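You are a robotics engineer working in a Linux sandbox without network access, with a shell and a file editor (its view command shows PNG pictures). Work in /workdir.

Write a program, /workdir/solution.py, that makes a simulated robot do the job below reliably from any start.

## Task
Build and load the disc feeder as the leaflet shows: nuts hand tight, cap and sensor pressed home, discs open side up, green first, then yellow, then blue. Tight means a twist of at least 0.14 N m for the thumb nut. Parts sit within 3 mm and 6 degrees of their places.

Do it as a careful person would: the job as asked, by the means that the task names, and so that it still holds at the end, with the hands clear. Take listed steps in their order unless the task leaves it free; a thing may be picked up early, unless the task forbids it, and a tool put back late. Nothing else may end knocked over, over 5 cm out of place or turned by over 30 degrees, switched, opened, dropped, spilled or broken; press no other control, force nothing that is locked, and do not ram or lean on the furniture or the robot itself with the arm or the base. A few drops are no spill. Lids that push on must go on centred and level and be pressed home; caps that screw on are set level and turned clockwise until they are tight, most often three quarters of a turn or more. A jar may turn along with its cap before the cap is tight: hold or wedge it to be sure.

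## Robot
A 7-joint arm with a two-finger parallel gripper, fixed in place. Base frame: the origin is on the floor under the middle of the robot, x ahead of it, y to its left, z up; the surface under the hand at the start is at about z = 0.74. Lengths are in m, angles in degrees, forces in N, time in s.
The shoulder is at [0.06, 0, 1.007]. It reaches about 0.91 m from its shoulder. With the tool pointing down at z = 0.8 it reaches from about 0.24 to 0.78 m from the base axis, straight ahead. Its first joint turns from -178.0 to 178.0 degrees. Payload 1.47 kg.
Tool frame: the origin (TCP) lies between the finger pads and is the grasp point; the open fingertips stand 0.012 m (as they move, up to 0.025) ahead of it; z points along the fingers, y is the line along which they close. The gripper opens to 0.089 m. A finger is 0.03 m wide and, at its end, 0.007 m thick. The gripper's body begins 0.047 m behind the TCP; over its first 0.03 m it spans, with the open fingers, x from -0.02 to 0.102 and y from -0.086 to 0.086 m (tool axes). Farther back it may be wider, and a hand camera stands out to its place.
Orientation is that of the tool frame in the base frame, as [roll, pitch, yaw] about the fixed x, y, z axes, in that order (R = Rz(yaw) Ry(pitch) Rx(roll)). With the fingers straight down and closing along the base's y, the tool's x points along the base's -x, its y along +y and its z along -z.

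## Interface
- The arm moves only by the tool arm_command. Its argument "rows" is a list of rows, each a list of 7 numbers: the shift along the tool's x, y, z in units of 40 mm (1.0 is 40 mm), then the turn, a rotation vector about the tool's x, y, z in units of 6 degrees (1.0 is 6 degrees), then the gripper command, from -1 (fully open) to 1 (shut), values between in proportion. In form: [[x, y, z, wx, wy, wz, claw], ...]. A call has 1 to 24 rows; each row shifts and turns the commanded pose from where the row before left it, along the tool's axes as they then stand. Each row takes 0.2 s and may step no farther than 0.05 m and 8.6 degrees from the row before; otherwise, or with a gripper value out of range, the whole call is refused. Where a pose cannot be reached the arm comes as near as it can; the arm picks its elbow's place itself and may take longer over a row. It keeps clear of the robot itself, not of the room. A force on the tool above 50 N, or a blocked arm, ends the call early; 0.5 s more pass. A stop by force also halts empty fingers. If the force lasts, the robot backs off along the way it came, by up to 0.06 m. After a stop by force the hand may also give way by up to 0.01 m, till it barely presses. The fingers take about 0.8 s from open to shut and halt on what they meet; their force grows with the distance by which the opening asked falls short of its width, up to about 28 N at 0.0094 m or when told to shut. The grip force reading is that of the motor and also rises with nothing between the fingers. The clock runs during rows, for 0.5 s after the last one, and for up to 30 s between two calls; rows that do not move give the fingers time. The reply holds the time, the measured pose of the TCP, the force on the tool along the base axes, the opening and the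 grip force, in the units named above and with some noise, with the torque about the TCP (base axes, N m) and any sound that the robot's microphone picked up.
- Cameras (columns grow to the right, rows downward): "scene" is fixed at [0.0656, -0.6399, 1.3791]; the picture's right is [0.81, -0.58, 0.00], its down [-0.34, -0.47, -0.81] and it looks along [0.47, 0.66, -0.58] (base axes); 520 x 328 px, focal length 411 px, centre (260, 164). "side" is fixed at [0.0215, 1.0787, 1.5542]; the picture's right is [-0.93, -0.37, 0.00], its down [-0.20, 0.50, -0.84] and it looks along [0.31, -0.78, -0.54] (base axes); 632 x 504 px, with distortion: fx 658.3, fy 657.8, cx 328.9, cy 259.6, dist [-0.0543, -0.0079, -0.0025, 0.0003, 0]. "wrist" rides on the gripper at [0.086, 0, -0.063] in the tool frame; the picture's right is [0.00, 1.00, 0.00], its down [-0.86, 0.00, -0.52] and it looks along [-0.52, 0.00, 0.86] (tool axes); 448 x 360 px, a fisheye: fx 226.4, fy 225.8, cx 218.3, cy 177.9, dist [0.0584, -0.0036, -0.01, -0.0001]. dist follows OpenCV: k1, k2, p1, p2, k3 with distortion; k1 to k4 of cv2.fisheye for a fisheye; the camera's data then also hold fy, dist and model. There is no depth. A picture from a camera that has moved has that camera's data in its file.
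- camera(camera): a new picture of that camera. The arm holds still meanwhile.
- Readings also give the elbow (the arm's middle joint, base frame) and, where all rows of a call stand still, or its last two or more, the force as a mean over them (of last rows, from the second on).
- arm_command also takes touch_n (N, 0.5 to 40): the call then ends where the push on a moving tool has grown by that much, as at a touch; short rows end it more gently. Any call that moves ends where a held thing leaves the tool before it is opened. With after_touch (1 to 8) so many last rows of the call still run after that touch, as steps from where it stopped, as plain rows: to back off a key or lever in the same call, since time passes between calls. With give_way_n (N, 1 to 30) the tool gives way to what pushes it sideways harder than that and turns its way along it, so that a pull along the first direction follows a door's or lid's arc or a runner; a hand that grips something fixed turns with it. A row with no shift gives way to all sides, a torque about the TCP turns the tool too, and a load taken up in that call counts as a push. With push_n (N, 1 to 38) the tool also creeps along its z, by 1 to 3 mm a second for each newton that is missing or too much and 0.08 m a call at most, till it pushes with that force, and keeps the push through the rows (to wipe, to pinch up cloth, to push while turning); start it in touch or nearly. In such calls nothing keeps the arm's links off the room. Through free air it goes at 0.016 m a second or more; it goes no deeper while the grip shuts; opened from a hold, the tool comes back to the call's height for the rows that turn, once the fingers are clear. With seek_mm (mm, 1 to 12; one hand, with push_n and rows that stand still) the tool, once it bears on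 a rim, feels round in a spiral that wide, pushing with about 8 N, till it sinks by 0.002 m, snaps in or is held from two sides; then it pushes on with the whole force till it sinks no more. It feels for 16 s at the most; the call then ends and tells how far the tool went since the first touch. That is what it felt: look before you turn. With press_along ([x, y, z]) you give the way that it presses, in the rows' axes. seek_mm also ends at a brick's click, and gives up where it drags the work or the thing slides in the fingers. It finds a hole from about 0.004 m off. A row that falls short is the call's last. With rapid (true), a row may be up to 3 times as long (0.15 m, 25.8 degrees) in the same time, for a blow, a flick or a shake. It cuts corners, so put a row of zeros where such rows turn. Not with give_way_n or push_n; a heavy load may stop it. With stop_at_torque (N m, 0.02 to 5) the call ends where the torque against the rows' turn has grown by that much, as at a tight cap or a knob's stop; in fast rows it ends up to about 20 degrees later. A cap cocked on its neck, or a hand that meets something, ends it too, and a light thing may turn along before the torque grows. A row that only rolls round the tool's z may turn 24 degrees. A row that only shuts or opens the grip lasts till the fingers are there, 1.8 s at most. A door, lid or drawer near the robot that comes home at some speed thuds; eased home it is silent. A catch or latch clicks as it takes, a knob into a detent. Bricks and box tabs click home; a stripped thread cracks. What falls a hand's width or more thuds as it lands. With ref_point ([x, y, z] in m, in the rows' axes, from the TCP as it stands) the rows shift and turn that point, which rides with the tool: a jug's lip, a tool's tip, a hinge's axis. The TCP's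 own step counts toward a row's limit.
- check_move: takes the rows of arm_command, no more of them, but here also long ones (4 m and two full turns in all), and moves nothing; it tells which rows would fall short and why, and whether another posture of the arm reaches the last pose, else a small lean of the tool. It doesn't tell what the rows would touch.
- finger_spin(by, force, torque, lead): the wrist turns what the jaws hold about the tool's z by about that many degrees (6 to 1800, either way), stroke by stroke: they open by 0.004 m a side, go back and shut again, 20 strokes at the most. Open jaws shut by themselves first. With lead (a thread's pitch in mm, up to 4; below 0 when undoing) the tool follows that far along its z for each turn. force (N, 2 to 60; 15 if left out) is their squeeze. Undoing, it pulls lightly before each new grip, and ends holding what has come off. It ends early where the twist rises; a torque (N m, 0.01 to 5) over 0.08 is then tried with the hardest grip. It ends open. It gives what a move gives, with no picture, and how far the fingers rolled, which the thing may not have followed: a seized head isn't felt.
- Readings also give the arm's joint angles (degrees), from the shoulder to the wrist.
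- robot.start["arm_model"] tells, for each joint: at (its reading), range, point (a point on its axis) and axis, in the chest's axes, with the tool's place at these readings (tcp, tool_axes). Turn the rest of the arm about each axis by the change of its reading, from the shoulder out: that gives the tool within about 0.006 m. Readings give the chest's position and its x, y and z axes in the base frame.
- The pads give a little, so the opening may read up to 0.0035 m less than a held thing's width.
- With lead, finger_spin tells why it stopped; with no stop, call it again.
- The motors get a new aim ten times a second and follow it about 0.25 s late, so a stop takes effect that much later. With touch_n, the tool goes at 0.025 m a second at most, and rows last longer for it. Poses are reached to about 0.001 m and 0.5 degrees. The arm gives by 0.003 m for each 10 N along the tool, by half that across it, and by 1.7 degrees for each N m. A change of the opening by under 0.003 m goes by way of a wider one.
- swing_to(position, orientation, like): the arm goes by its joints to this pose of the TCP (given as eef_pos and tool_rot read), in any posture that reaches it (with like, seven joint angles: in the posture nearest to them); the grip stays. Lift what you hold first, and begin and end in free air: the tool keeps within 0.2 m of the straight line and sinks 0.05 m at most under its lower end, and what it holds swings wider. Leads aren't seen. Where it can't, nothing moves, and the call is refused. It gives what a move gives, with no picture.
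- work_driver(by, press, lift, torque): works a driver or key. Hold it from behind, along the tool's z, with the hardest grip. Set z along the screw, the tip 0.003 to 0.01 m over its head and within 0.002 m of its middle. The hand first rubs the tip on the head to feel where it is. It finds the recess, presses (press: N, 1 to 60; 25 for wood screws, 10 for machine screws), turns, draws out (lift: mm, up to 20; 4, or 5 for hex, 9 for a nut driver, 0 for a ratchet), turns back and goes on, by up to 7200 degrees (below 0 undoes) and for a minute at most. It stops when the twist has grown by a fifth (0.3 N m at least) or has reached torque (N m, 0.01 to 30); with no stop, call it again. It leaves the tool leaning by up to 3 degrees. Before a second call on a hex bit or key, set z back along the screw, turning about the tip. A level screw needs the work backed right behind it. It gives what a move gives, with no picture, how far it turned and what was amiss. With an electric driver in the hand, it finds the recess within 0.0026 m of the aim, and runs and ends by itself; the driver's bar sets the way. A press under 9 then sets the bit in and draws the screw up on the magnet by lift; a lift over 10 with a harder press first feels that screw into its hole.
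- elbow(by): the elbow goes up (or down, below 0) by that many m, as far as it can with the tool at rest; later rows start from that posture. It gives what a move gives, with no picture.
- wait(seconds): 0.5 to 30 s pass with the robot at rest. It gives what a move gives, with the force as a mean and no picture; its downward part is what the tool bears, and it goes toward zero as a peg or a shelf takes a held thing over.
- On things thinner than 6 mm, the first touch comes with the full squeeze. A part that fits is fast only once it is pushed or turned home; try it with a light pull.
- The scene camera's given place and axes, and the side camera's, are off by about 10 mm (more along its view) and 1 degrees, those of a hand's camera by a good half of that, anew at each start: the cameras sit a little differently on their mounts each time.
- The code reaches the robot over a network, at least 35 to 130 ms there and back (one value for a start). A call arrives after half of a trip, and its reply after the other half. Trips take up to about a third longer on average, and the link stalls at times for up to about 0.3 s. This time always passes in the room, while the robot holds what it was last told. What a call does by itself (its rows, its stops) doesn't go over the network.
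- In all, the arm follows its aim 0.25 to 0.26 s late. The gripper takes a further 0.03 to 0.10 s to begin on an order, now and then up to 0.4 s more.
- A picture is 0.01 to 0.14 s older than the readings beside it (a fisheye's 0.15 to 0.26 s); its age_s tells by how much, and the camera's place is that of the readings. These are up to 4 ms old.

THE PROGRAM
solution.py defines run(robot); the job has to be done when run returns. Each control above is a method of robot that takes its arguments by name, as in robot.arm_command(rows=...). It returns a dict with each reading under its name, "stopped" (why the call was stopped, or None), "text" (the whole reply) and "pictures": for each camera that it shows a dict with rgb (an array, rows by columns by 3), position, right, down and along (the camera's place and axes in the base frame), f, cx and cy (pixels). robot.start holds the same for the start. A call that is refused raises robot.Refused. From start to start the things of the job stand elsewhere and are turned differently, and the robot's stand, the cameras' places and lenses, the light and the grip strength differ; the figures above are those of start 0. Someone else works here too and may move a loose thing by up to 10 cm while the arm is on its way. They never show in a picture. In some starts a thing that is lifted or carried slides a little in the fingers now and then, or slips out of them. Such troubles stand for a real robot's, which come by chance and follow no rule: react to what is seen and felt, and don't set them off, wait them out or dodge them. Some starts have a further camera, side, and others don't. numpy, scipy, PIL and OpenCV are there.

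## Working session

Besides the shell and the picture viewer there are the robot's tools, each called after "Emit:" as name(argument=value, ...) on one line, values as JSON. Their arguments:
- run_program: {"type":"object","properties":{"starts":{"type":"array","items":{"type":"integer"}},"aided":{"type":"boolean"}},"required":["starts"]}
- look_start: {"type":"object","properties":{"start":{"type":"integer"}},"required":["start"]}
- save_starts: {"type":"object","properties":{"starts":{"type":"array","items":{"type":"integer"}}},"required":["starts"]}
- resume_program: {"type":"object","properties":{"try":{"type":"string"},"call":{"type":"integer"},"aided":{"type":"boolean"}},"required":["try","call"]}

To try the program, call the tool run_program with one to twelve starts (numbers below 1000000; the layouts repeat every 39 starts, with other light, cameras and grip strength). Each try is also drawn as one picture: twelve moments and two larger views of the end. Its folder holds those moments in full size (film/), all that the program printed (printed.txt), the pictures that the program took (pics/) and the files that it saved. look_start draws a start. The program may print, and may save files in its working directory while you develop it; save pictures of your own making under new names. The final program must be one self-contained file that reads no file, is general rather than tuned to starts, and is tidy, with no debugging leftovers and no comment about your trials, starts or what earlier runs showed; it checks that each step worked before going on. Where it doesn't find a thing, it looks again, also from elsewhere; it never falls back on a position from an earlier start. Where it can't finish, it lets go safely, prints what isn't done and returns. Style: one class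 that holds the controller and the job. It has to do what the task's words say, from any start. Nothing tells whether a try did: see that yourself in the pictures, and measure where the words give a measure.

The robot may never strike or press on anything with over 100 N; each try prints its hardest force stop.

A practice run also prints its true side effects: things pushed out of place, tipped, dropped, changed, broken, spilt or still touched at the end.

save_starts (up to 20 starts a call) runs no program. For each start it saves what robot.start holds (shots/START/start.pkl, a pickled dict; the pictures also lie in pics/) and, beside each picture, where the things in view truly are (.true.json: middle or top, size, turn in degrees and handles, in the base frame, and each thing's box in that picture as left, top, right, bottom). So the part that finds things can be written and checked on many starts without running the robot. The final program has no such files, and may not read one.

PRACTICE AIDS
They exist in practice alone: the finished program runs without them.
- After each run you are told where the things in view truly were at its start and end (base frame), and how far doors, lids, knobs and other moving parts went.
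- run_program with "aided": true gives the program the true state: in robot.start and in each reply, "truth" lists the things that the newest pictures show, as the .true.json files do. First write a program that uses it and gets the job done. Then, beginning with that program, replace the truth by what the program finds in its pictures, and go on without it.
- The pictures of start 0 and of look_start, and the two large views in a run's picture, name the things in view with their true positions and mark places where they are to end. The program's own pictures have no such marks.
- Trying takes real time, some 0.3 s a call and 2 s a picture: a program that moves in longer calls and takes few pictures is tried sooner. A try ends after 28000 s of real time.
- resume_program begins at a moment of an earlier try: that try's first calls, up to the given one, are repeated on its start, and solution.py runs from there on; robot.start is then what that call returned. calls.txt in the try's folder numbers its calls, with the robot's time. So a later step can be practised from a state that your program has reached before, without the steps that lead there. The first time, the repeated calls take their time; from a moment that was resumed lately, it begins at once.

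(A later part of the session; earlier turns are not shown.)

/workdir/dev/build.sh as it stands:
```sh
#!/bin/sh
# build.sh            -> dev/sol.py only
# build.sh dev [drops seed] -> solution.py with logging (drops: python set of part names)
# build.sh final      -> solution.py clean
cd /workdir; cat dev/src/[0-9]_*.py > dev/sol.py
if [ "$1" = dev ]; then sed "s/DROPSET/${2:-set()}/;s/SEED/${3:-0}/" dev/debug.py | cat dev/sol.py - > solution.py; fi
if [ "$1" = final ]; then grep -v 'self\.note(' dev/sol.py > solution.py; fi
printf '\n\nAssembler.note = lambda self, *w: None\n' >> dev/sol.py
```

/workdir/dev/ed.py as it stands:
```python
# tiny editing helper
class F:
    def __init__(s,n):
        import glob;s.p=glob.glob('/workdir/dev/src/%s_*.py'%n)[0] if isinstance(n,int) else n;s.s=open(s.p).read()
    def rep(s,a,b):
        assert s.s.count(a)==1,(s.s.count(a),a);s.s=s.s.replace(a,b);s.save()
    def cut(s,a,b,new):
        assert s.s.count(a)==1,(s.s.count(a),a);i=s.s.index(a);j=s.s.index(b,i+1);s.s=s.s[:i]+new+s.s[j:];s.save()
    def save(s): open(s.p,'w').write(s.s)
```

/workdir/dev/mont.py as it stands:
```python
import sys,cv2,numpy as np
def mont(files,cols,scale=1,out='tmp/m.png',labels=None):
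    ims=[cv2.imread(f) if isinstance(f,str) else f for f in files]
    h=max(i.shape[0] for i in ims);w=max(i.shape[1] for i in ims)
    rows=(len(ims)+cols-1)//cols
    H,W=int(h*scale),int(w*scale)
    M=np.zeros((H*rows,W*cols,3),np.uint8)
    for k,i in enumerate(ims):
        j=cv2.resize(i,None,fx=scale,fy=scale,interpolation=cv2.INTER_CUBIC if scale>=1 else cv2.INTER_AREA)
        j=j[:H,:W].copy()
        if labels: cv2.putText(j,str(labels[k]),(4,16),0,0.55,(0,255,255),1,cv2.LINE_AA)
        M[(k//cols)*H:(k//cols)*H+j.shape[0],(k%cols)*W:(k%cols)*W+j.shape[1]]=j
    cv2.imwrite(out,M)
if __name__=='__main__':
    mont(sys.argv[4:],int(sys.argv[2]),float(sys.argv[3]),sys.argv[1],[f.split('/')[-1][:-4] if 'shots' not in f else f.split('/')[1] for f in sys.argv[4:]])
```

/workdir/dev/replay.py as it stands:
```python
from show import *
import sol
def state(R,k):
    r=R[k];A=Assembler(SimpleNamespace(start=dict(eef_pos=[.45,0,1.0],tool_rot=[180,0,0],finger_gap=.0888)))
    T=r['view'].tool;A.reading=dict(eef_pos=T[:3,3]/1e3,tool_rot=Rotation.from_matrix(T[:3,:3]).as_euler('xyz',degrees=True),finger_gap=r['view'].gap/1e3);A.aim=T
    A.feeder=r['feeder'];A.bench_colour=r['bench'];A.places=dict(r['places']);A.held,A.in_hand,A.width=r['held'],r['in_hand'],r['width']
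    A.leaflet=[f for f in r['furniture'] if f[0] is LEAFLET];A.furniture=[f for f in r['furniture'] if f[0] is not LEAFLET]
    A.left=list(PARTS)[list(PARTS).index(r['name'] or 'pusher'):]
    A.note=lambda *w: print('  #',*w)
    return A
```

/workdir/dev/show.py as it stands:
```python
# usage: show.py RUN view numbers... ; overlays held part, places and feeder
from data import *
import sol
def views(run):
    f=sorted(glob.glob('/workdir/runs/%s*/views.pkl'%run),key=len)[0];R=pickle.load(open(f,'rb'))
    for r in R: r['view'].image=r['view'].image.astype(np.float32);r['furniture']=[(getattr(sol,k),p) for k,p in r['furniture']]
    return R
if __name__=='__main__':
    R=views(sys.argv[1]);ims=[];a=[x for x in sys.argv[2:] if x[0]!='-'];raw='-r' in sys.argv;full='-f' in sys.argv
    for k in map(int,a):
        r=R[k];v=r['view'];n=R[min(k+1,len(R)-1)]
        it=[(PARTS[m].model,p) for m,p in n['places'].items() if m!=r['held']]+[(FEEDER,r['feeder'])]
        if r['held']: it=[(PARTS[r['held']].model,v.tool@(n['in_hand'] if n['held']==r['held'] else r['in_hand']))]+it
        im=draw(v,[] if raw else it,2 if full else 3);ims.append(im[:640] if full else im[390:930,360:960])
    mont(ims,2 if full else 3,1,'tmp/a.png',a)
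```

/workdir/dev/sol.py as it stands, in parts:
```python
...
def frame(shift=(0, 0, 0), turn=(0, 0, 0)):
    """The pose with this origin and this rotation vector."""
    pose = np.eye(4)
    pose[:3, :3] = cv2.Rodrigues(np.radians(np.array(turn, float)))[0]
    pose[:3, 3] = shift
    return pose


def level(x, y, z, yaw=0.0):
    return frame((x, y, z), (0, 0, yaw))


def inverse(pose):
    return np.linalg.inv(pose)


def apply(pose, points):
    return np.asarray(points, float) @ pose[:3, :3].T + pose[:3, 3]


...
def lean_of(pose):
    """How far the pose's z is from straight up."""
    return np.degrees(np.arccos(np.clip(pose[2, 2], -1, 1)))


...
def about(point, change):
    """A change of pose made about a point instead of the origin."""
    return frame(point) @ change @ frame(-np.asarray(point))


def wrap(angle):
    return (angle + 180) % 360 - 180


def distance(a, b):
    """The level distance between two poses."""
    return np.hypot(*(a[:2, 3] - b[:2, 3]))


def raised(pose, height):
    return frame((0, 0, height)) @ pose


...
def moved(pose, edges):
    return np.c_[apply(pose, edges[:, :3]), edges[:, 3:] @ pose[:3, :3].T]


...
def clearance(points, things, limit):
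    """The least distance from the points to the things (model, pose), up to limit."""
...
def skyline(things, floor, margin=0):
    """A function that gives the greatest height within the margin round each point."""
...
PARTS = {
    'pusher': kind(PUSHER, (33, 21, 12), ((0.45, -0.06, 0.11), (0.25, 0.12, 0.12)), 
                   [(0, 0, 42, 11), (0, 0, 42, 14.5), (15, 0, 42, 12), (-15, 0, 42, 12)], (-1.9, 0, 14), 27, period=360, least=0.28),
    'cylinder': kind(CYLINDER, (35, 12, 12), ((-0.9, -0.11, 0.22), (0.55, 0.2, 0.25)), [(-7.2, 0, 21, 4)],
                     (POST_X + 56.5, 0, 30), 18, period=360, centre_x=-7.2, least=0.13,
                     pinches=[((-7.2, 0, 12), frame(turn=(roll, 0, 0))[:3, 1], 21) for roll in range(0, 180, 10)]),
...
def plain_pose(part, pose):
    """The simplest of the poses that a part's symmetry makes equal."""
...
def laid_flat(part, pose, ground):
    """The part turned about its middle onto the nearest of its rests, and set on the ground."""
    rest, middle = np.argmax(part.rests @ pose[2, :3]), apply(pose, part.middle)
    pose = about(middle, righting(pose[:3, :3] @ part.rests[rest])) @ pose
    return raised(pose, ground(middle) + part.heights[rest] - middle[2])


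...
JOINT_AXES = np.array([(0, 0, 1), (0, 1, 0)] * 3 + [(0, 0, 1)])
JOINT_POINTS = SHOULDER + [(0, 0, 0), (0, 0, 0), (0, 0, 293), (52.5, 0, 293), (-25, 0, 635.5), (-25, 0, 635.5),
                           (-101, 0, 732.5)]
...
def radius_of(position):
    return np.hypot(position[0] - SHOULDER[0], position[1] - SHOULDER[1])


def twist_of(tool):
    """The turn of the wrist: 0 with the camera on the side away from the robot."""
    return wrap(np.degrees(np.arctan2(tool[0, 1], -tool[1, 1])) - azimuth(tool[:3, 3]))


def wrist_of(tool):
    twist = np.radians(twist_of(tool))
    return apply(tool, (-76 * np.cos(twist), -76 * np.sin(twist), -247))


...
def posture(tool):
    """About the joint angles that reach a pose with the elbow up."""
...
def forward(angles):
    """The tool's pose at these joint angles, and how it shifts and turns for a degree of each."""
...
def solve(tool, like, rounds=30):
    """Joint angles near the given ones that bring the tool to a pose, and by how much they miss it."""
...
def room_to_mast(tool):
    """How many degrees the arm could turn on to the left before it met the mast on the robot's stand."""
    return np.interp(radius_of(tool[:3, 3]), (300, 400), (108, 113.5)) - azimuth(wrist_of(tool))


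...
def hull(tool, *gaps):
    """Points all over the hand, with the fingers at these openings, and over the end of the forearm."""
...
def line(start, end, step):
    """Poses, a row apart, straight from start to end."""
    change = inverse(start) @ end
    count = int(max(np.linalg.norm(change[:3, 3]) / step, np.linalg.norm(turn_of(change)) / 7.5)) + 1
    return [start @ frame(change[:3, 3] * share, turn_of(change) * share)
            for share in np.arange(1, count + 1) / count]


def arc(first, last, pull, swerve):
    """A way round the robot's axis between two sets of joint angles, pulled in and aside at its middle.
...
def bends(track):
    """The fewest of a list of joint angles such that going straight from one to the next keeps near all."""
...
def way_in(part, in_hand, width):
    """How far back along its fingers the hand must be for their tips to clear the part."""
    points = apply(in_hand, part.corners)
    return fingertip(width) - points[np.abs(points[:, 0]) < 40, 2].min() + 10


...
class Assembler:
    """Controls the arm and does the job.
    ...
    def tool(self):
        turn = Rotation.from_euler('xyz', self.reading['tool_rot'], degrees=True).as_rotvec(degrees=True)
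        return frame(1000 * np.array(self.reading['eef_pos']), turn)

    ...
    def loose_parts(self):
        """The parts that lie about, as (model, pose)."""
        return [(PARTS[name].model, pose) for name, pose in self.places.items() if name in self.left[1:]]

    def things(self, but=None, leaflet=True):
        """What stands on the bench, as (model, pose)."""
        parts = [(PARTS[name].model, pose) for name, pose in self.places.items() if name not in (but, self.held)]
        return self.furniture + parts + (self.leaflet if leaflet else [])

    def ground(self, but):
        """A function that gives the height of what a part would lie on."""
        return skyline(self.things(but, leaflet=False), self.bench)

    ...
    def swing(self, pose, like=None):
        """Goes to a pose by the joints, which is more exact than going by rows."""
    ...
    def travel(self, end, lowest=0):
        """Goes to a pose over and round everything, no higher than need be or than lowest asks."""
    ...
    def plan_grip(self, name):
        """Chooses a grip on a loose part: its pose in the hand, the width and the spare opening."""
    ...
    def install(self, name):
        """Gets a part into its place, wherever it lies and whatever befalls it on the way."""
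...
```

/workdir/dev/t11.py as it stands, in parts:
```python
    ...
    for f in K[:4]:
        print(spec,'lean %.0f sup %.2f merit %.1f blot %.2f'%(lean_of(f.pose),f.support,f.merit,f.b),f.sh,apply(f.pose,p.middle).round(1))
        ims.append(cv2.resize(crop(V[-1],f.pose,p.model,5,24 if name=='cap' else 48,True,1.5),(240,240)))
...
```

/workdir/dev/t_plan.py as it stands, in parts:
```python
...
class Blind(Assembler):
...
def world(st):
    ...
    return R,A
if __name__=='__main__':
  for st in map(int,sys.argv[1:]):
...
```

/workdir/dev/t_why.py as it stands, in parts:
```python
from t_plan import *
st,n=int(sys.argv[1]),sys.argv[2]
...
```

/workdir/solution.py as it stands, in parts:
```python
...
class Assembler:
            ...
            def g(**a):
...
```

```bash
cd /workdir; grep -n "MISHAP there is no clear" -B9 runs/029_start45/log.txt | grep "view\|MISHAP\|travel" | cut -c1-170; cat > /tmp/t.py <<'E'
import sys; sys.path.insert(0,'/workdir/dev')
from replay import *
R=views('029_start45')
for k,r in enumerate(R):
    if r['name']=='first nut': print(k,r['chain'],'first nut' in r['places'] and r['places']['first nut'][:3,3].round())
E
OMP_NUM_THREADS=1 python3 /tmp/t.py | head -60
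```

```text
362-320 travel<hover<look_from   [395.4 199.  919.5] F [0.  0.1 0.4] gap 88.6 J [  32  -12   -1  138    0   54 -114]   dev 1
363-  view 57 look_from<search_near<find
371:  # MISHAP there is no clear way for the hand
397-346 travel<hover<approach   [393.  171.4 868. ] F [ 0.4 -0.8 -0.2] gap 88.6 J [ 50 -22 -28 163  26  17 -71]   dev 0
398-347 travel<hover<approach   [395.3 164.2 865.1] F [0.3 0.6 0.3] gap 88.6 J [ 48 -22 -26 164  28  14 -62]   dev 1
399-348 travel<hover<approach   [394.8 163.9 843.1] F [-0.6 -0.4 -0.2] gap 88.6 J [ 58 -18 -35 164  37  10 -71]   dev 2
400-349 travel<hover<approach   [394.8 164.2 832.8] F [ 0.6  0.4 -0.6] gap 88.6 J [ 65 -16 -40 163  43   8 -76]   dev 3
401-  view 62 inspect<approach<install
406:  # MISHAP there is no clear way for the hand
432-382 travel<hover<look_from   [379.7 230.5 919.6] F [-0.8  0.4  0. ] gap 88.9 J [  36  -11    0  137    0   54 -114]   dev 0
433-  view 66 look_from<search_near<find
441:  # MISHAP there is no clear way for the hand
454-401 travel<hover<look_from   [373.5 221.3 919.6] F [ 0.8 -0.4 -0.3] gap 88.9 J [  35  -13    0  139    0   54 -114]   dev 0
455-  view 70 look_from<search_near<find
463:  # MISHAP there is no clear way for the hand
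477-421 travel<hover<look_from   [374.  221.5 919.7] F [-0.6  0.8 -0.1] gap 88.9 J [  36  -13    0  139    0   54 -114]   dev 0
478-  view 74 look_from<search_near<find
486:  # MISHAP there is no clear way for the hand
44 ['inspect', 'approach', 'install'] [353. 119. 740.]
45 ['inspect', 'approach', 'install'] [353. 119. 740.]
46 ['pick', 'install', '_install2'] [353. 119. 740.]
47 ['look_from', 'search_near', 'find'] False
48 ['look_from', 'search_near', 'find'] False
49 ['look_from', 'search_near', 'find'] False
50 ['look_from', 'search_near', 'find'] False
51 ['inspect', 'approach', 'install'] [355. 119. 740.]
52 ['inspect', 'approach', 'install'] [355. 119. 740.]
53 ['pick', 'install', '_install2'] [355. 119. 740.]
54 ['look_from', 'search_near', 'find'] False
55 ['look_from', 'search_near', 'find'] False
56 ['look_from', 'search_near', 'find'] False
57 ['look_from', 'search_near', 'find'] False
58 ['look_from', 'search_near', 'find'] False
59 ['look_from', 'search_near', 'find'] False
60 ['look_from', 'search_near', 'find'] False
61 ['look_from', 'search_near', 'find'] False
62 ['inspect', 'approach', 'install'] [415. 196. 751.]
63 ['look_from', 'search_near', 'find'] False
64 ['look_from', 'search_near', 'find'] False
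65 ['look_from', 'search_near', 'find'] False
66 ['look_from', 'search_near', 'find'] False
67 ['look_from', 'search_near', 'find'] False
68 ['look_from', 'search_near', 'find'] False
69 ['look_from', 'search_near', 'find'] False
70 ['look_from', 'search_near', 'find'] False
71 ['look_from', 'search_near', 'find'] False
72 ['look_from', 'search_near', 'find'] False
73 ['look_from', 'search_near', 'find'] False
74 ['look_from', 'search_near', 'find'] False
75 ['look_from', 'search_near', 'find'] False
76 ['look_from', 'search_near', 'find'] False
77 ['look_from', 'search_near', 'find'] False
78 ['look_from', 'search_near', 'find'] False
79 ['inspect', 'approach', 'install'] [415. 196. 751.]
80 ['inspect', 'approach', 'install'] [421. 206. 751.]
81 ['inspect', 'approach', 'install'] [415. 196. 751.]
82 ['pick', 'install', '_install2'] [415. 196. 751.]
83 ['check_hold', 'park', 'install'] [415. 196. 751.]
84 ['inspect', 'approach', 'install'] [565.   6. 744.]
85 ['inspect', 'approach', 'install'] [561.  -0. 744.]
86 ['pick', 'install', '_install2'] [561.  -0. 744.]
87 ['check_hold', 'bring', 'put'] [561.  -0. 744.]
88 ['check_hold', 'bring', 'put'] [561.  -0. 744.]
89 ['is_home', 'install', '_install2'] [470. 199. 803.]
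```

```bash
cd /workdir; dev/build.sh; cat > /tmp/t.py <<'E'
import sys; sys.path.insert(0,'/workdir/dev')
from replay import *
R=views('029_start45')
name='first nut'
for k,kp in ((57,62),(62,62),(66,79),(70,79)):
    A=state(R,k);A.places[name]=R[kp]['places'][name]
    A.reading['joint angles']=solve(A.aim,posture(A.aim))[0] if k!=62 else np.array([65,-16,-40,163,43,8,-76.])
    A.swing=lambda pose,like=None: print('     swing',pose[:3,3].round(),np.round(like))
    A.set_fingers=lambda o: None
    ih,w,sp=A.plan_grip(name);tool=A.places[name]@inverse(ih)
    print(k,'grip twist',twist_of(tool),'lean',180-lean_of(tool),solve(tool,posture(tool)),posture(tool))
    end=tool@frame((0,0,-way_in(PARTS[name],ih,w)-(45 if k!=62 else 0)))
    first,last=solve(A.aim,A.reading['joint angles'])[0],solve(end,posture(end))[0]
    print('  first',first,'last',last)
    poses,likes=zip(*arc(first,last,0,0))
    for lift in (0,30,60):
        print('  lift',lift,np.array([solve(raised(p,lift),l,5)[1] for p,l in zip(poses,likes)]).round(0))
    try: A.travel(end,95 if k!=62 else 0)
    except LookupError as e: print('  ',e)
E
OMP_NUM_THREADS=1 python3 /tmp/t.py | cut -c1-250
```

```text
57 grip twist 29.87217146919633 lean 59.999999999999986 (array([-12.16,  45.34,   7.  , 156.52, -53.52, -66.92, -23.63]), np.float64(0.019715141657396136)) [ -1.    44.26   0.   157.84   0.   -63.88 -29.87]
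  first [  30.64  -11.87   -0.01  137.77    0.11   54.13 -113.82] last [-39.35  37.52  15.07 164.66 -69.09 -55.84 -26.8 ]
  lift 0 [ 0.  0.  0.  0.  0.  0.  0.  0.  0.  0.  0.  0.  0.  0.  0.  0.  0.  0.  0.  0.  0.  0.  0.  0.  0.  0.  0.  0.  0.  0.  0.  0.  0.  0.  0.  0.  0.  0.  1.  3. 21. 47. 52. 47. 41. 34. 28. 23. 18. 14. 11.  9.  7.  5.
  4.  3.  2.  2.  1.  1.  1.  0.  0.  0.  0.  0.  0.  0.  0.  0.  0.]
  lift 30 [ 0.  0.  0.  0.  0.  0.  0.  0.  0.  0.  0.  0.  0.  0.  0.  0.  0.  0.  0.  0.  0.  0.  0.  0.  0.  0.  0.  0.  0.  0.  0.  0.  0.  0.  0.  0.  0.  0.  0.  1.  4. 37. 56. 66. 53. 41. 30. 22. 16. 11.  9.  7.  6.  4.
  4.  3.  2.  2.  1.  1.  1.  1.  0.  0.  0.  0.  0.  0.  0.  0.  0.]
  lift 60 [ 0.  0.  0.  0.  0.  0.  0.  0.  0.  0.  0.  0.  0.  0.  0.  0.  0.  0.  0.  0.  0.  0.  0.  0.  0.  0.  0.  0.  0.  0.  0.  0.  0.  0.  0.  0.  0.  0.  1.  2.  4. 28. 58. 78. 71. 57. 44. 29. 20. 15. 11.  8.  5.  4.
  4.  3.  2.  2.  1.  1.  1.  1.  0.  0.  0.  0.  0.  0.  0.  0.  0.]
   there is no clear way for the hand
62 grip twist 29.87217146919633 lean 59.999999999999986 (array([-12.16,  45.34,   7.  , 156.52, -53.52, -66.92, -23.63]), np.float64(0.019715141657396136)) [ -1.    44.26   0.   157.84   0.   -63.88 -29.87]
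  first [ 64.65 -16.24 -40.1  163.44  43.01   7.73 -76.  ] last [-19.38  42.72   8.7  159.64 -57.77 -64.37 -25.32]
  lift 0 [0. 0. 0. 0. 0. 0. 0. 1. 1. 1. 1. 1. 2. 2. 2. 2. 3. 3. 3. 3. 3. 3. 3. 3. 3. 3. 2. 2. 2. 2. 2. 2. 1. 1. 1. 1. 1. 1. 1. 1. 1. 0. 0. 0. 0. 0. 0. 0. 0. 0. 0. 0. 0. 0. 0. 0. 0. 0. 0. 0. 0. 0. 0. 0. 0. 0. 0. 0. 0. 0. 0. 0. 0.
 0. 0. 0. 0. 0. 0. 0. 0. 0. 0. 0. 0. 0.]
  lift 30 [0. 0. 0. 0. 0. 0. 1. 1. 1. 1. 1. 1. 1. 2. 2. 3. 3. 4. 5. 6. 7. 8. 8. 9. 9. 9. 9. 9. 8. 8. 8. 7. 7. 6. 6. 5. 5. 4. 4. 4. 3. 3. 3. 2. 2. 2. 1. 1. 1. 0. 0. 0. 1. 1. 1. 1. 1. 1. 1. 1. 1. 1. 1. 1. 1. 1. 1. 1. 0. 0. 0. 0. 0.
 0. 0. 0. 0. 0. 0. 0. 0. 0. 0. 0. 0. 0.]
  lift 60 [0. 0. 0. 0. 0. 0. 0. 0. 0. 0. 0. 0. 0. 0. 0. 0. 0. 0. 1. 1. 1. 1. 2. 2. 3. 4. 4. 5. 5. 5. 5. 5. 5. 5. 5. 4. 4. 4. 3. 3. 3. 2. 2. 2. 2. 1. 1. 1. 0. 0. 1. 1. 2. 3. 5. 6. 6. 7. 7. 6. 6. 5. 5. 4. 3. 3. 2. 2. 2. 1. 1. 1. 1.
 1. 0. 0. 0. 0. 0. 0. 0. 0. 0. 0. 0. 0.]
     swing [395. 165. 827.] [ 60. -13. -32. 166.  32.   0. -70.]
     swing [396. 165. 822.] [ 56. -10. -25. 168.  26.  -7. -68.]
     swing [396. 165. 818.] [ 55.  -7. -22. 169.  25. -12. -69.]
     swing [396. 165. 815.] [ 55.  -5. -22. 170.  23. -17. -69.]
     swing [396. 166. 813.] [ 55.  -3. -21. 171.  19. -20. -67.]
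     swing [396. 166. 811.] [ 53.  -2. -21. 171.  16. -22. -66.]
     swing [397. 167. 806.] [ 46.   0. -18. 172.   3. -26. -59.]
     swing [397. 167. 801.] [ 32.   4. -13. 172. -16. -30. -49.]
     swing [397. 168. 796.] [ 18.   8.  -8. 170. -33. -34. -38.]
     swing [397. 168. 795.] [ 10.  11.  -5. 168. -41. -38. -32.]
     swing [398. 168. 792.] [  2.  16.  -2. 167. -47. -43. -28.]
     swing [398. 169. 789.] [ -4.  22.   2. 165. -51. -49. -25.]
     swing [398. 169. 784.] [-13.  33.   6. 162. -55. -58. -25.]
     swing [398. 169. 778.] [-19.  43.   9. 160. -58. -64. -25.]
66 grip twist 30.311237679194676 lean 59.999999999999986 (array([-12.95,  45.31,   7.41, 156.25, -54.26, -66.18, -23.65]), np.float64(0.021465797478185222)) [ -1.19  44.12   0.   157.65   0.   -63.04 -30.31]
  first [  35.79  -11.03    0.    136.89   -0.05   54.23 -113.68] last [-40.56  37.61  15.88 164.22 -70.04 -54.85 -26.43]
  lift 0 [ 0.  0.  0.  0.  0.  0.  0.  0.  0.  0.  0.  0.  0.  0.  0.  0.  0.  0.  0.  0.  0.  0.  0.  0.  0.  0.  0.  0.  0.  0.  0.  0.  0.  0.  0.  0.  0.  0.  0.  0.  0.  0.  1.  3. 19. 45. 54. 51. 45. 39. 34. 28. 23. 19.
 15. 12.  9.  7.  6.  5.  4.  3.  2.  2.  1.  1.  1.  0.  0.  0.  0.  0.  0.  0.  0.  0.  0.  0.]
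  lift 30 [ 0.  0.  0.  0.  0.  0.  0.  0.  0.  0.  0.  0.  0.  0.  0.  0.  0.  0.  0.  0.  0.  0.  0.  0.  0.  0.  0.  0.  0.  0.  0.  0.  0.  0.  0.  0.  0.  0.  0.  0.  0.  0.  1.  2.  4. 31. 50. 69. 61. 49. 39. 29. 22. 16.
 12.  9.  7.  6.  5.  4.  3.  3.  2.  2.  1.  1.  1.  1.  0.  0.  0.  0.  0.  0.  0.  0.  0.  0.]
  lift 60 [ 0.  0.  0.  0.  0.  0.  0.  0.  0.  0.  0.  0.  0.  0.  0.  0.  0.  0.  0.  0.  0.  0.  0.  0.  0.  0.  0.  0.  0.  0.  0.  0.  0.  0.  0.  0.  0.  0.  0.  0.  0.  0.  1.  3.  5. 23. 54. 73. 82. 66. 55. 42. 29. 19.
 15. 11.  8.  6.  5.  4.  3.  3.  2.  1.  1.  1.  1.  1.  0.  0.  0.  0.  0.  0.  0.  0.  0.  0.]
   there is no clear way for the hand
70 grip twist 30.311237679194676 lean 59.999999999999986 (array([-12.95,  45.31,   7.41, 156.25, -54.26, -66.18, -23.65]), np.float64(0.021465797478185222)) [ -1.19  44.12   0.   157.65   0.   -63.04 -30.31]
  first [  35.1   -13.15   -0.03  138.98    0.27   54.16 -113.88] last [-40.56  37.61  15.88 164.22 -70.04 -54.85 -26.43]
  lift 0 [ 0.  0.  0.  0.  0.  0.  0.  0.  0.  0.  0.  0.  0.  0.  0.  0.  0.  0.  0.  0.  0.  0.  0.  0.  0.  0.  0.  0.  0.  0.  0.  0.  0.  0.  0.  0.  0.  0.  0.  0.  0.  0.  1.  8. 31. 52. 52. 47. 41. 35. 29. 24. 19. 15.
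 12. 10.  8.  6.  5.  4.  3.  2.  2.  1.  1.  1.  1.  0.  0.  0.  0.  0.  0.  0.  0.  0.  0.]
  lift 30 [ 0.  0.  0.  0.  0.  0.  0.  0.  0.  0.  0.  0.  0.  0.  0.  0.  0.  0.  0.  0.  0.  0.  0.  0.  0.  0.  0.  0.  0.  0.  0.  0.  0.  0.  0.  0.  0.  0.  0.  0.  0.  0.  1.  2. 14. 46. 63. 65. 53. 41. 31. 23. 17. 12.
  9.  8.  6.  5.  4.  3.  3.  2.  2.  1.  1.  1.  1.  0.  0.  0.  0.  0.  0.  0.  0.  0.  0.]
  lift 60 [ 0.  0.  0.  0.  0.  0.  0.  0.  0.  0.  0.  0.  0.  0.  0.  0.  0.  0.  0.  0.  0.  0.  0.  0.  0.  0.  0.  0.  0.  0.  0.  0.  0.  0.  0.  0.  0.  0.  0.  0.  0.  1.  1.  4.  6. 47. 64. 83. 69. 58. 45. 32. 20. 15.
 11.  9.  6.  5.  4.  3.  3.  2.  1.  1.  1.  1.  1.  0.  0.  0.  0.  0.  0.  0.  0.  0.  0.]
   there is no clear way for the hand
```

```bash
cd /workdir; nproc; cat > dev/t_fall.py <<'E'
# parts fallen at random, through the kinematic mock: t_fall.py first count
from t_plan import *
class Blind2(Blind):
    def find(s,name): s.finds+=1
def case(seed):
    rng=np.random.default_rng(seed);st=int(rng.integers(39));R,A=world(st);A.__class__=Blind2;A.finds=0
    names=[n for n in PARTS];n=names[rng.integers(len(names))];p=PARTS[n]
    if n not in A.places: return None
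    for m in names[:names.index(n)]: A.places[m]=A.feeder@PARTS[m].goal
    A._name=n;A.left=names[names.index(n):];a=A.places[n][:3,3];b=(A.feeder@p.goal)[:3,3];g=A.ground(n)
    for _ in range(200):
        c=a+(b-a)*rng.uniform()+rng.normal(size=3)*35;c[2]=760
        T=frame(c)@frame(turn=Rotation.random(random_state=rng).as_rotvec(degrees=True))@frame(-p.middle)
        if n=='bridge': T=level(*c,rng.uniform(0,360))@frame(turn=(180*rng.integers(2),0,0))@frame(-p.middle)
        T=plain_pose(p,laid_flat(p,T,g));P=apply(T,p.corners)
        if np.ptp(g(P))<1 and clearance(P+(0,0,1.5),A.things(but=n),2)>0.3 and g(P).max()<756: break
    else: return None
    A.places[n]=T;t=time.process_time()
    try: A.install(n);res='ok'
    except RuntimeError as e: res='FATAL'
    from collections import Counter
    return '%d L%d %s r%.0f lean%.0f fdr%s %s finds %d calls %d low %s far %d %.0fs %s'%(seed,st,n,radius_of(T[:3,3]),lean_of(T),(inverse(A.feeder)@T)[:3,3].round(),res,A.finds,R.calls,R.low[0],R.far,time.process_time()-t,dict(Counter(x.split(':')[-1] if ':' in x else x[:26] for x in A.story)))
if __name__=='__main__':
    from multiprocessing import Pool
    seeds=range(int(sys.argv[1]),int(sys.argv[1])+int(sys.argv[2])) if len(sys.argv)==3 else map(int,sys.argv[2:])
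    with Pool(os.cpu_count()) as P:
        for r in P.imap_unordered(case,seeds):
            if r: print(r,flush=True)
E
cd dev; grep -n "^import\|^from" data.py; sed -i 's/^from t_plan import \*/from t_plan import *\nimport os/' t_fall.py; cd ..; (time OMP_NUM_THREADS=1 timeout 560 python3 dev/t_fall.py 0 160 > tmp/fall0.txt 2>&1); wc -l tmp/fall0.txt; grep -v "ok finds 0" tmp/fall0.txt | cut -c1-240
```

```text
2
1:import sys,pickle,glob;sys.path.insert(0,'/workdir/dev')
2:from sol import *
3:from mont import mont
30 tmp/fall0.txt
1 L18 first nut r442 lean90 fdr[ 45. -83.  11.] FATAL finds 15 calls 16 low 99 far 0 101s {'the hand has no room to gr': 16}
14 L5 yellow disc r416 lean90 fdr[-161. -156.   20.] ok finds 4 calls 63 low 10.0 far 0 119s {'there is no clear way for ': 4, 'tilt31': 1, 'park(35,27)': 1}
18 L34 cap r501 lean90 fdr[-140.  -43.   22.] ok finds 1 calls 56 low 9.6 far 0 36s {'there is no clear way for ': 1, 'park(60,30)': 1}
19 L22 cap r339 lean90 fdr[-124. -144.   13.] FATAL finds 15 calls 16 low 99 far 0 42s {'the hand has no room to gr': 16}
real	9m20.012s
user	0m0.606s
sys	0m0.093s
```

```bash
cd /workdir; pgrep -af t_fall; cat tmp/fall0.txt | cut -c1-200; cmp solution.py tmp/solution_029.py && echo same
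```

```text
0 L33 tube r733 lean90 fdr[333.  11.  25.] ok finds 0 calls 58 low 10.0 far 0 12s {'tilt35': 1, 'park(57,179)': 1}
2 L32 sensor r521 lean90 fdr[ 321. -151.   16.] ok finds 0 calls 65 low 10.0 far 0 4s {'tilt32': 1, 'park(57,0)': 1}
3 L31 pusher r305 lean90 fdr[ -94. -118.   33.] ok finds 0 calls 60 low 10.0 far 0 4s {'tilt20': 1, 'park(60,10)': 1}
1 L18 first nut r442 lean90 fdr[ 45. -83.  11.] FATAL finds 15 calls 16 low 99 far 0 101s {'the hand has no room to gr': 16}
5 L26 green disc r503 lean90 fdr[-158.  100.   20.] ok finds 0 calls 60 low 10.0 far 0 15s {'tilt28': 1, 'park(35,27)': 1}
6 L17 first nut r564 lean90 fdr[94.  3. 25.] ok finds 0 calls 61 low 3.4 far 0 24s {'park(57,32)': 1}
7 L36 second nut r392 lean0 fdr[113. -55.  14.] ok finds 0 calls 27 low 7.2 far 0 5s {}
8 L28 bridge r352 lean0 fdr[  34. -125.    0.] ok finds 0 calls 21 low 10.0 far 0 2s {}
9 L16 yellow disc r501 lean90 fdr[-134.   82.   20.] ok finds 0 calls 60 low 8.9 far 0 16s {'tilt20': 1, 'park(60,10)': 1}
10 L30 blue disc r380 lean90 fdr[-169.  -36.   20.] ok finds 0 calls 63 low 10.0 far 0 19s {'tilt35': 1, 'park(57,0)': 1}
11 L5 cylinder r431 lean180 fdr[-126. -110.   24.] ok finds 0 calls 83 low 10.0 far 0 12s {'tilt20': 2, 'park(40,120)': 1, 'park(40,30)': 1}
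12 L23 sensor r492 lean0 fdr[183. -89.   0.] ok finds 0 calls 23 low 10.0 far 0 2s {}
13 L34 yellow disc r622 lean90 fdr[-164.   75.   20.] ok finds 0 calls 60 low 10.0 far 0 14s {'tilt10': 1, 'park(60,20)': 1}
14 L5 yellow disc r416 lean90 fdr[-161. -156.   20.] ok finds 4 calls 63 low 10.0 far 0 119s {'there is no clear way for ': 4, 'tilt31': 1, 'park(35,27)': 1}
15 L36 tube r395 lean90 fdr[172. -94.  25.] ok finds 0 calls 58 low 10.0 far 0 21s {'tilt35': 1, 'park(57,179)': 1}
16 L21 second nut r766 lean90 fdr[162. 148.  11.] ok finds 0 calls 57 low 10.0 far 0 7s {'tilt28': 1, 'park(28,145)': 1}
17 L28 yellow disc r614 lean90 fdr[-229.   71.   20.] ok finds 0 calls 58 low 10.0 far 0 13s {'tilt10': 1, 'park(60,20)': 1}
18 L34 cap r501 lean90 fdr[-140.  -43.   22.] ok finds 1 calls 56 low 9.6 far 0 36s {'there is no clear way for ': 1, 'park(60,30)': 1}
19 L22 cap r339 lean90 fdr[-124. -144.   13.] FATAL finds 15 calls 16 low 99 far 0 42s {'the hand has no room to gr': 16}
20 L34 bridge r425 lean180 fdr[  71. -126.   16.] ok finds 0 calls 92 low 10.0 far 0 11s {'tilt32': 2, 'park(57,90)': 1, 'park(57,0)': 1}
21 L11 green disc r359 lean180 fdr[ -80. -142.   24.] ok finds 0 calls 94 low 10.0 far 0 25s {'tilt20': 2, 'park(60,100)': 1, 'park(60,10)': 1}
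22 L30 cap r466 lean90 fdr[-310.    5.   12.] ok finds 0 calls 52 low 10.0 far 0 11s {'park(60,30)': 1}
23 L1 tube r243 lean0 fdr[  48. -130.    0.] ok finds 0 calls 20 low 10.0 far 0 5s {}
24 L14 bridge r485 lean180 fdr[171. -99.  16.] ok finds 0 calls 99 low 10.0 far 0 8s {'tilt32': 2, 'park(57,91)': 1, 'park(57,1)': 1}
4 L28 blue disc r390 lean90 fdr[-10. -91.  20.] ok finds 0 calls 95 low 10.0 far 0 498s {'tilt60': 1, 'there is no clear way for ': 13, 'park(30,0)': 1}
26 L33 first nut r511 lean0 fdr[ 127. -126.    0.] ok finds 0 calls 25 low 10.0 far 0 8s {}
27 L0 tube r461 lean0 fdr[287.  -9.   4.] ok finds 0 calls 24 low 10.0 far 0 6s {}
25 L19 cylinder r313 lean90 fdr[ -85. -233.   28.] ok finds 0 calls 66 low 10.0 far 0 29s {'tilt32': 1, 'park(57,0)': 1}
28 L25 yellow disc r675 lean180 fdr[-83. 166.  24.] ok finds 0 calls 92 low 10.0 far 0 14s {'tilt52': 1, 'park(25,103)': 1, 'tilt60': 1, 'park(22,8)': 1}
29 L36 pusher r326 lean90 fdr[-223.  -99.   37.] ok finds 0 calls 66 low 10.0 far 0 10s {'tilt32': 1, 'park(57,1)': 1}
same
```

```bash
cd /workdir; for d in runs/027_* runs/029_* runs/026_*; do [ -f $d/log.txt ] || continue; echo "$(basename $d): $(grep 'MISHAP\|# fallen' $d/log.txt | sed 's/.*MISHAP the held thing left.*/SLIP/; s/.*MISHAP the \(.*\) is not where.*/moved/; s/.*MISHAP there is no clear.*/NOWAY/; s/.*MISHAP the hand has no room.*/NOROOM/; s/.*# fallen \([a-z ]*\) \[((\([0-9.]*\)).*\]), \([0-9]*\)), ((.*\]), [0-9]*), ((.*/[\1 \3]/; s/.*# fallen \([a-z ]*\).*/[\1]/; s/.*MISHAP \(.\{1,30\}\).*/<\1>/' | tr '\n' ' ' | cut -c1-330)"; done
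```

```text
027_start42: 
027_start43: 
027_start44: <first nut the first nut is not> [first nut 0] 
027_start46: 
027_start47: <pusher the held thing left the> [pusher 15] <tube the tube is not where it > [tube 0] 
027_start50: <sensor the arm fell short> 
027_start52: <yellow disc the yellow disc is> [yellow disc 0] 
027_start54: <green disc the green disc is n> [green disc 0] 
027_start57: <green disc the green disc is n> [green disc 0] <green disc the hand has no roo> [green disc 0] <green disc the hand has no roo> [green disc 0] <green disc the hand has no roo> [green disc 0] <green disc the hand has no roo> [green disc 0] <green disc the hand has no roo> [green disc 0] <green disc the hand has no roo> [green di
027_start60: <bridge the held thing left the> [bridge 0] <first nut the first nut is not> [first nut 0] 
027_start70: <cap the cap is not where it wa> [cap 0] 
027_start76: <first nut the first nut is not> [first nut 0] 
029_start39: 
029_start45: SLIP [first nut 0] SLIP [first nut 90] NOWAY [first nut 90] NOWAY [first nut 90] NOWAY [first nut 90] NOWAY [first nut 90] NOWAY [first nut 90] 
029_start48: 
029_start55: 
029_start58: 
029_start59: moved [cylinder 0] SLIP [cylinder 0] 
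029_start61: 
029_start62: 
029_start63: moved [tube 0] 
029_start64: moved [cylinder 0] SLIP [cap 88] [cap 1] 
029_start65: moved [second nut 0] 
029_start82: moved [sensor 0] 
026_start10: <first nut the held thing left > [first nut ] 
026_start12: <second nut the held thing left> [second nut 0] 
026_start14: <pusher the held thing left the> [pusher 0] <sensor the sensor is not where> [sensor 0] 
026_start17: 
026_start2: <pusher the pusher is not where> [pusher 0] 
026_start7: <second nut the fingers met som> [second nut 0] <second nut the fingers met som> [second nut 0] <second nut the fingers met som> [second nut 0] <second nut the fingers met som> [second nut 0] <second nut the fingers met som> [second nut 0] <second nut the fingers met som> [second nut 0] <second nut the fingers met som> [second n
```

```bash
cd /workdir; cat > /tmp/t.py <<'E'
import sys; sys.path.insert(0,'/workdir/dev')
import t_fall
from t_fall import *
np.set_printoptions(precision=0,suppress=True,linewidth=250)
class Stop(Exception): pass
def travel(self,end,lowest=0):
    n0=[0];seen=[]
    real=sol.solve
    def spy(tool,like,rounds=30):
        a,m=real(tool,like,rounds)
        if rounds==5: seen.append((m,a,tool,like))
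        if len(seen)>400: raise Stop
        return a,m
    sol.solve=spy
    try: return Assembler.travel(self,end,lowest)
    except Stop:
        sol.solve=real
        print('  hard: from',self.aim[:3,3],np.round(self.reading['joint angles']),'to',end[:3,3],real(end,posture(end))[0],'lean %.0f'%(180-lean_of(end)),'lowest',lowest,sys._getframe(1).f_code.co_name)
        k=next(i for i,s in enumerate(seen) if np.allclose(s[2],end))
        w=max(seen[:k+1],key=lambda s:s[0]);print('    worst %.0f'%w[0],w[1],'like',w[3],'at',w[2][:3,3],'index',[s is w for s in seen].index(True),'of',k,'30 rounds %.0f'%real(w[2],w[3])[1],'wrist r %.0f'%radius_of(wrist_of(w[2])))
        raise RuntimeError
    finally: sol.solve=real
Blind2.travel=travel
for s in (4,14,18): print(case(s))
E
OMP_NUM_THREADS=1 timeout 500 python3 /tmp/t.py
```

```text
  hard: from [291. 282. 778.] [-43.  55.  39. 158. -77. -27. -34.] to [537. 176. 795.] [20. 44. -0. 81. -0. 85.  0.] lean 30 lowest 0 park
    worst 24 [-74.  62.  79. 163. -74.  10. -18.] like [-36.  54.  36. 153. -72. -20. -32.] at [306. 281. 871.] index 11 of 72 30 rounds 0 wrist r 217
4 L28 blue disc r390 lean90 fdr[-10. -91.  20.] FATAL finds 0 calls 32 low 10.0 far 0 16s {'tilt60': 1}
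  hard: from [ 450.    0. 1050.] [  0. -17.   0. 121.   0.  76.  -0.] to [138. 328. 810.] [-13.  42.  33. 160. -89. -37. -18.] lean 60 lowest 95 hover
    worst 100 [ -1.  -2.  35. 162. -74. -12.   2.] like [ 13.  24.  23. 148. -63.  -3. -13.] at [269. 284. 882.] index 29 of 46 30 rounds 0 wrist r 222
14 L5 yellow disc r416 lean90 fdr[-161. -156.   20.] FATAL finds 0 calls 0 low 99 far 0 4s {}
  hard: from [ 450.    0. 1050.] [  0. -17.   0. 121.   0.  76.  -0.] to [335. 336. 816.] [ -3.  36.  19. 149. -69. -51.  -9.] lean 60 lowest 95 hover
    worst 38 [ 17.  -6.   1. 157. -73. -13.  19.] like [ 11.  19.  13. 140. -46.  -9.  -6.] at [407. 236. 892.] index 30 of 49 30 rounds 0 wrist r 234
18 L34 cap r501 lean90 fdr[-140.  -43.   22.] FATAL finds 0 calls 0 low 99 far 0 4s {}
```

```bash
cd /workdir; cp -r dev/src dev/src_029; cat > /tmp/e.py <<'E'
from ed import F
f=F(6)
f.cut("    def travel(self, end, lowest=0):","    # Looking",'''    def cloud(self, tool):
        """Points all over the hand and what it holds."""
        cargo = [apply(tool @ self.in_hand, PARTS[self.held].corners)] if self.held else []
        return np.vstack([hull(tool, self.gap), *cargo])

    def is_free(self, tool):
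        """Whether the hand at this pose is well clear of everything."""
        cloud = self.cloud(tool)
        return min(clearance(cloud, self.things(), 26), cloud[:, 2].min() - self.bench) > 25 and room_to_mast(tool) > 1

    def travel(self, end, lowest=0):
        """Goes to a pose over and round everything, no higher than need be or than lowest asks."""
        first, last = solve(self.aim, self.reading['joint angles'])[0], solve(end, posture(end))[0]
        near = skyline(self.things(leaflet=False), self.bench + lowest, 18)
        astray = skyline(self.loose_parts(), self.bench, 110)  # Loose parts may have been moved.
        skylines = (lambda points: np.maximum(near(points), astray(points) - 5), near,
                    skyline(self.things(), self.bench + lowest, 18), skyline(self.things(), self.bench, 12))
        detours = sorted(product((0, 50, -50, 100, -100, 170, 250), (0, 55, -55)), key=np.linalg.norm)
        for top_near, detour in product(skylines, detours):
            poses, likes = zip(*arc(first, last, *detour))
            if min(map(room_to_mast, poses)) < min(room_to_mast(self.aim), room_to_mast(end), 1) - 1:
                continue
            clouds = [self.cloud(pose) for pose in poses]
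            along = np.cumsum([0] + [distance(a, b) + 1 for a, b in zip(poses, poses[1:])])
            own = np.array([pose[2, 3] for pose in poses])
            heights = own + [(top_near(cloud) - cloud[:, 2]).max() + (24 if self.held else 12) for cloud in clouds]
            floor = np.r_[own[0], own[1:-1] * (not self.held), own[-1]]
            lifts = (np.maximum(heights, floor) - 0.7 * np.abs(along[:, None] - along)).max(1) - own
            needed = min(clearance(clouds[k], self.leaflet, 12) for k in (0, -1)) - 2
            if all(clearance(cloud + (0, 0, lift), self.leaflet, 12) > needed for cloud, lift in zip(clouds, lifts)):
                way = [(raised(pose, lift), like) for pose, lift, like in zip(poses, lifts, likes)]
                way = ([(pose, first) for pose in line(self.aim, way[0][0], 12)] + way
                       + [(pose, last) for pose in line(way[-1][0], end, 12)])
                track = [solve(pose, like, 5) for pose, like in way]
                if all(miss < 8 or self.is_free(forward(angles)[0]) for angles, miss in track):
                    for angles in bends([first, *(angles for angles, _ in track), last])[:-1]:
                        self.swing(forward(angles)[0], angles)
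                    return self.swing(end, last)
        raise LookupError('there is no clear way for the hand')

''')
E
cd dev; PYTHONPATH=$PYTHONPATH:. python3 /tmp/e.py; cd ..; dev/build.sh; OMP_NUM_THREADS=1 timeout 500 python3 dev/t_fall.py x 4 14 18 | cut -c1-220
```

```text
14 L5 yellow disc r416 lean90 fdr[-161. -156.   20.] ok finds 0 calls 88 low 10.0 far 0 11s {'tilt60': 1, 'park(22,7)': 1}
4 L28 blue disc r390 lean90 fdr[-10. -91.  20.] ok finds 0 calls 88 low 10.0 far 0 21s {'tilt60': 1, 'park(30,0)': 1}
18 L34 cap r501 lean90 fdr[-140.  -43.   22.] ok finds 0 calls 76 low 10.0 far 0 9s {'tilt60': 1, 'park(8,23)': 1}
```

```bash
cd /workdir; cat > /tmp/t.py <<'E'
import sys; sys.path.insert(0,'/workdir/dev')
import t_fall
from t_fall import *
np.set_printoptions(precision=0,suppress=True,linewidth=250)
def links(angles):
    chain,P=np.eye(4),[]
    for point,axis,angle in zip(JOINT_POINTS,JOINT_AXES,angles):
        P.append(apply(chain,point));chain=chain@about(point,frame(turn=axis*angle))
    return P
def plan_grip(self,name):
    g=Blind.plan_grip(self,name);t=self.places[name]@inverse(g[0]);a=solve(t,posture(t))[0];P=links(a)
    print('   lean %.0f twist %.0f'%(180-lean_of(t),twist_of(t)),a,'wrist',P[5],'model',wrist_of(t),'elbow',P[3]);raise RuntimeError
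Blind2.plan_grip=plan_grip
for s in (4,14,18,0,2,3,10,20,25,28,29): case(s)
E
OMP_NUM_THREADS=1 timeout 500 python3 /tmp/t.py
```

```text
   lean 60 twist 41 [-22.  49.  23. 155. -77. -44. -28.] wrist [262.  34. 832.] model [248.  38. 840.] elbow [ 302.  -74. 1164.]
   lean 60 twist 35 [ 33.  45.  12. 154. -62. -58. -24.] wrist [195. 158. 832.] model [182. 155. 838.] elbow [ 258.  143. 1177.]
   lean 60 twist 32 [ 13.  44.  15. 141. -56. -53. -11.] wrist [311. 146. 840.] model [285. 153. 849.] elbow [ 292.   67. 1181.]
   lean 35 twist -82 [-7. 67. 23. 54. 16. 60. 58.] wrist [684.  30. 983.] model [688.   4. 965.] elbow [ 349.  -17. 1076.]
   lean 32 twist -28 [-16.  54.   6.  70.   7.  87.  21.] wrist [ 641. -133. 1018.] model [ 639. -141. 1016.] elbow [ 318.  -70. 1139.]
   lean 20 twist 1 [ 25.   8.  -0. 140.  -0.  52.  -1.] wrist [ 369.  140. 1042.] model [ 369.  141. 1042.] elbow [ 143.   38. 1290.]
   lean 35 twist 39 [ 19.  31.  -2. 108.  -6.  75. -36.] wrist [ 517.  143. 1022.] model [ 516.  146. 1021.] elbow [ 246.   63. 1230.]
   lean 32 twist -87 [ -5.  21.  22. 131.  34.  44.  47.] wrist [ 429.  105. 1005.] model [434.  60. 979.] elbow [ 212.    6. 1263.]
   lean 32 twist -103 [ 31.  -3.   8. 158.  55.  41.  39.] wrist [ 255.  156. 1023.] model [278.  91. 983.] elbow [  87.   25. 1302.]
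   lean 52 twist 0 [ 30.  48.   0. 115.  -0. -35.  -0.] wrist [430. 217. 860.] model [430. 217. 860.] elbow [ 278.  127. 1164.]
   lean 32 twist -51 [  1.  14.   9. 134.  21.  59.  25.] wrist [ 426.   61. 1029.] model [ 428.   28. 1018.] elbow [ 183.   10. 1278.]
```

```bash
cd /workdir; cat > dev/t_room.py <<'E'
from t_fall import *
class Done(RuntimeError): pass
def install(self,name):
    P=self.places[name];p=PARTS[name]
    try: self.plan_grip(name)
    except LookupError:
        pts=apply(P,p.corners)+(0,0,1.5);T=self.things(but=name);c=[clearance(pts+(0,0,3),[t],60) for t in T];k=np.argsort(c)[:2]
        nm=lambda m:[a for a,b in vars(sol).items() if b is m and a.isupper()][0]
        self.story.append('axis%.0f'%wrap(np.degrees(np.arctan2(*(inverse(self.feeder)@P)[1::-1,2]))))
        self.story+=['%s%.0f'%(nm(T[i][0]),c[i]) for i in k]
        raise Done
Blind2.install=install
if __name__=='__main__':
    from multiprocessing import Pool
    with Pool(2) as P:
        for r in P.imap_unordered(case,range(int(sys.argv[1]),int(sys.argv[2]))):
            if r: print(r,flush=True)
E
OMP_NUM_THREADS=1 timeout 570 python3 dev/t_room.py 0 400 > tmp/room.txt 2>&1; wc -l tmp/room.txt; grep -c "lean0 " tmp/room.txt; grep -v " ok " tmp/room.txt | sed 's/finds.*far 0//; s/: 1//g'
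```

```text
400 tmp/room.txt
83
1 L18 first nut r442 lean90 fdr[ 45. -83.  11.] FATAL  6s {'axis113', 'FEEDER3', 'BRIDGE17'}
19 L22 cap r339 lean90 fdr[-124. -144.   13.] FATAL  2s {'axis-4', 'DISC0', 'FEEDER56'}
99 L37 first nut r488 lean90 fdr[ 40. -75.  11.] FATAL  6s {'axis-31', 'FEEDER1', 'BRIDGE18'}
138 L25 second nut r574 lean90 fdr[66. -9. 25.] FATAL  8s {'axis102', 'BRIDGE4', 'FEEDER5'}
193 L24 first nut r378 lean0 fdr[102. -45.  14.] FATAL  12s {'axis165', 'FEEDER5', 'BRIDGE12'}
226 L34 tube r652 lean90 fdr[113.  98.  25.] FATAL  17s {'axis174', 'FEEDER12', 'SENSOR17'}
237 L30 first nut r351 lean90 fdr[ 38. -85.  11.] FATAL  6s {'axis-29', 'FEEDER11', 'TUBE21'}
239 L32 pusher r742 lean90 fdr[-174.  258.   21.] FATAL  4s {'axis166', 'LEAFLET7', 'FEEDER60'}
```

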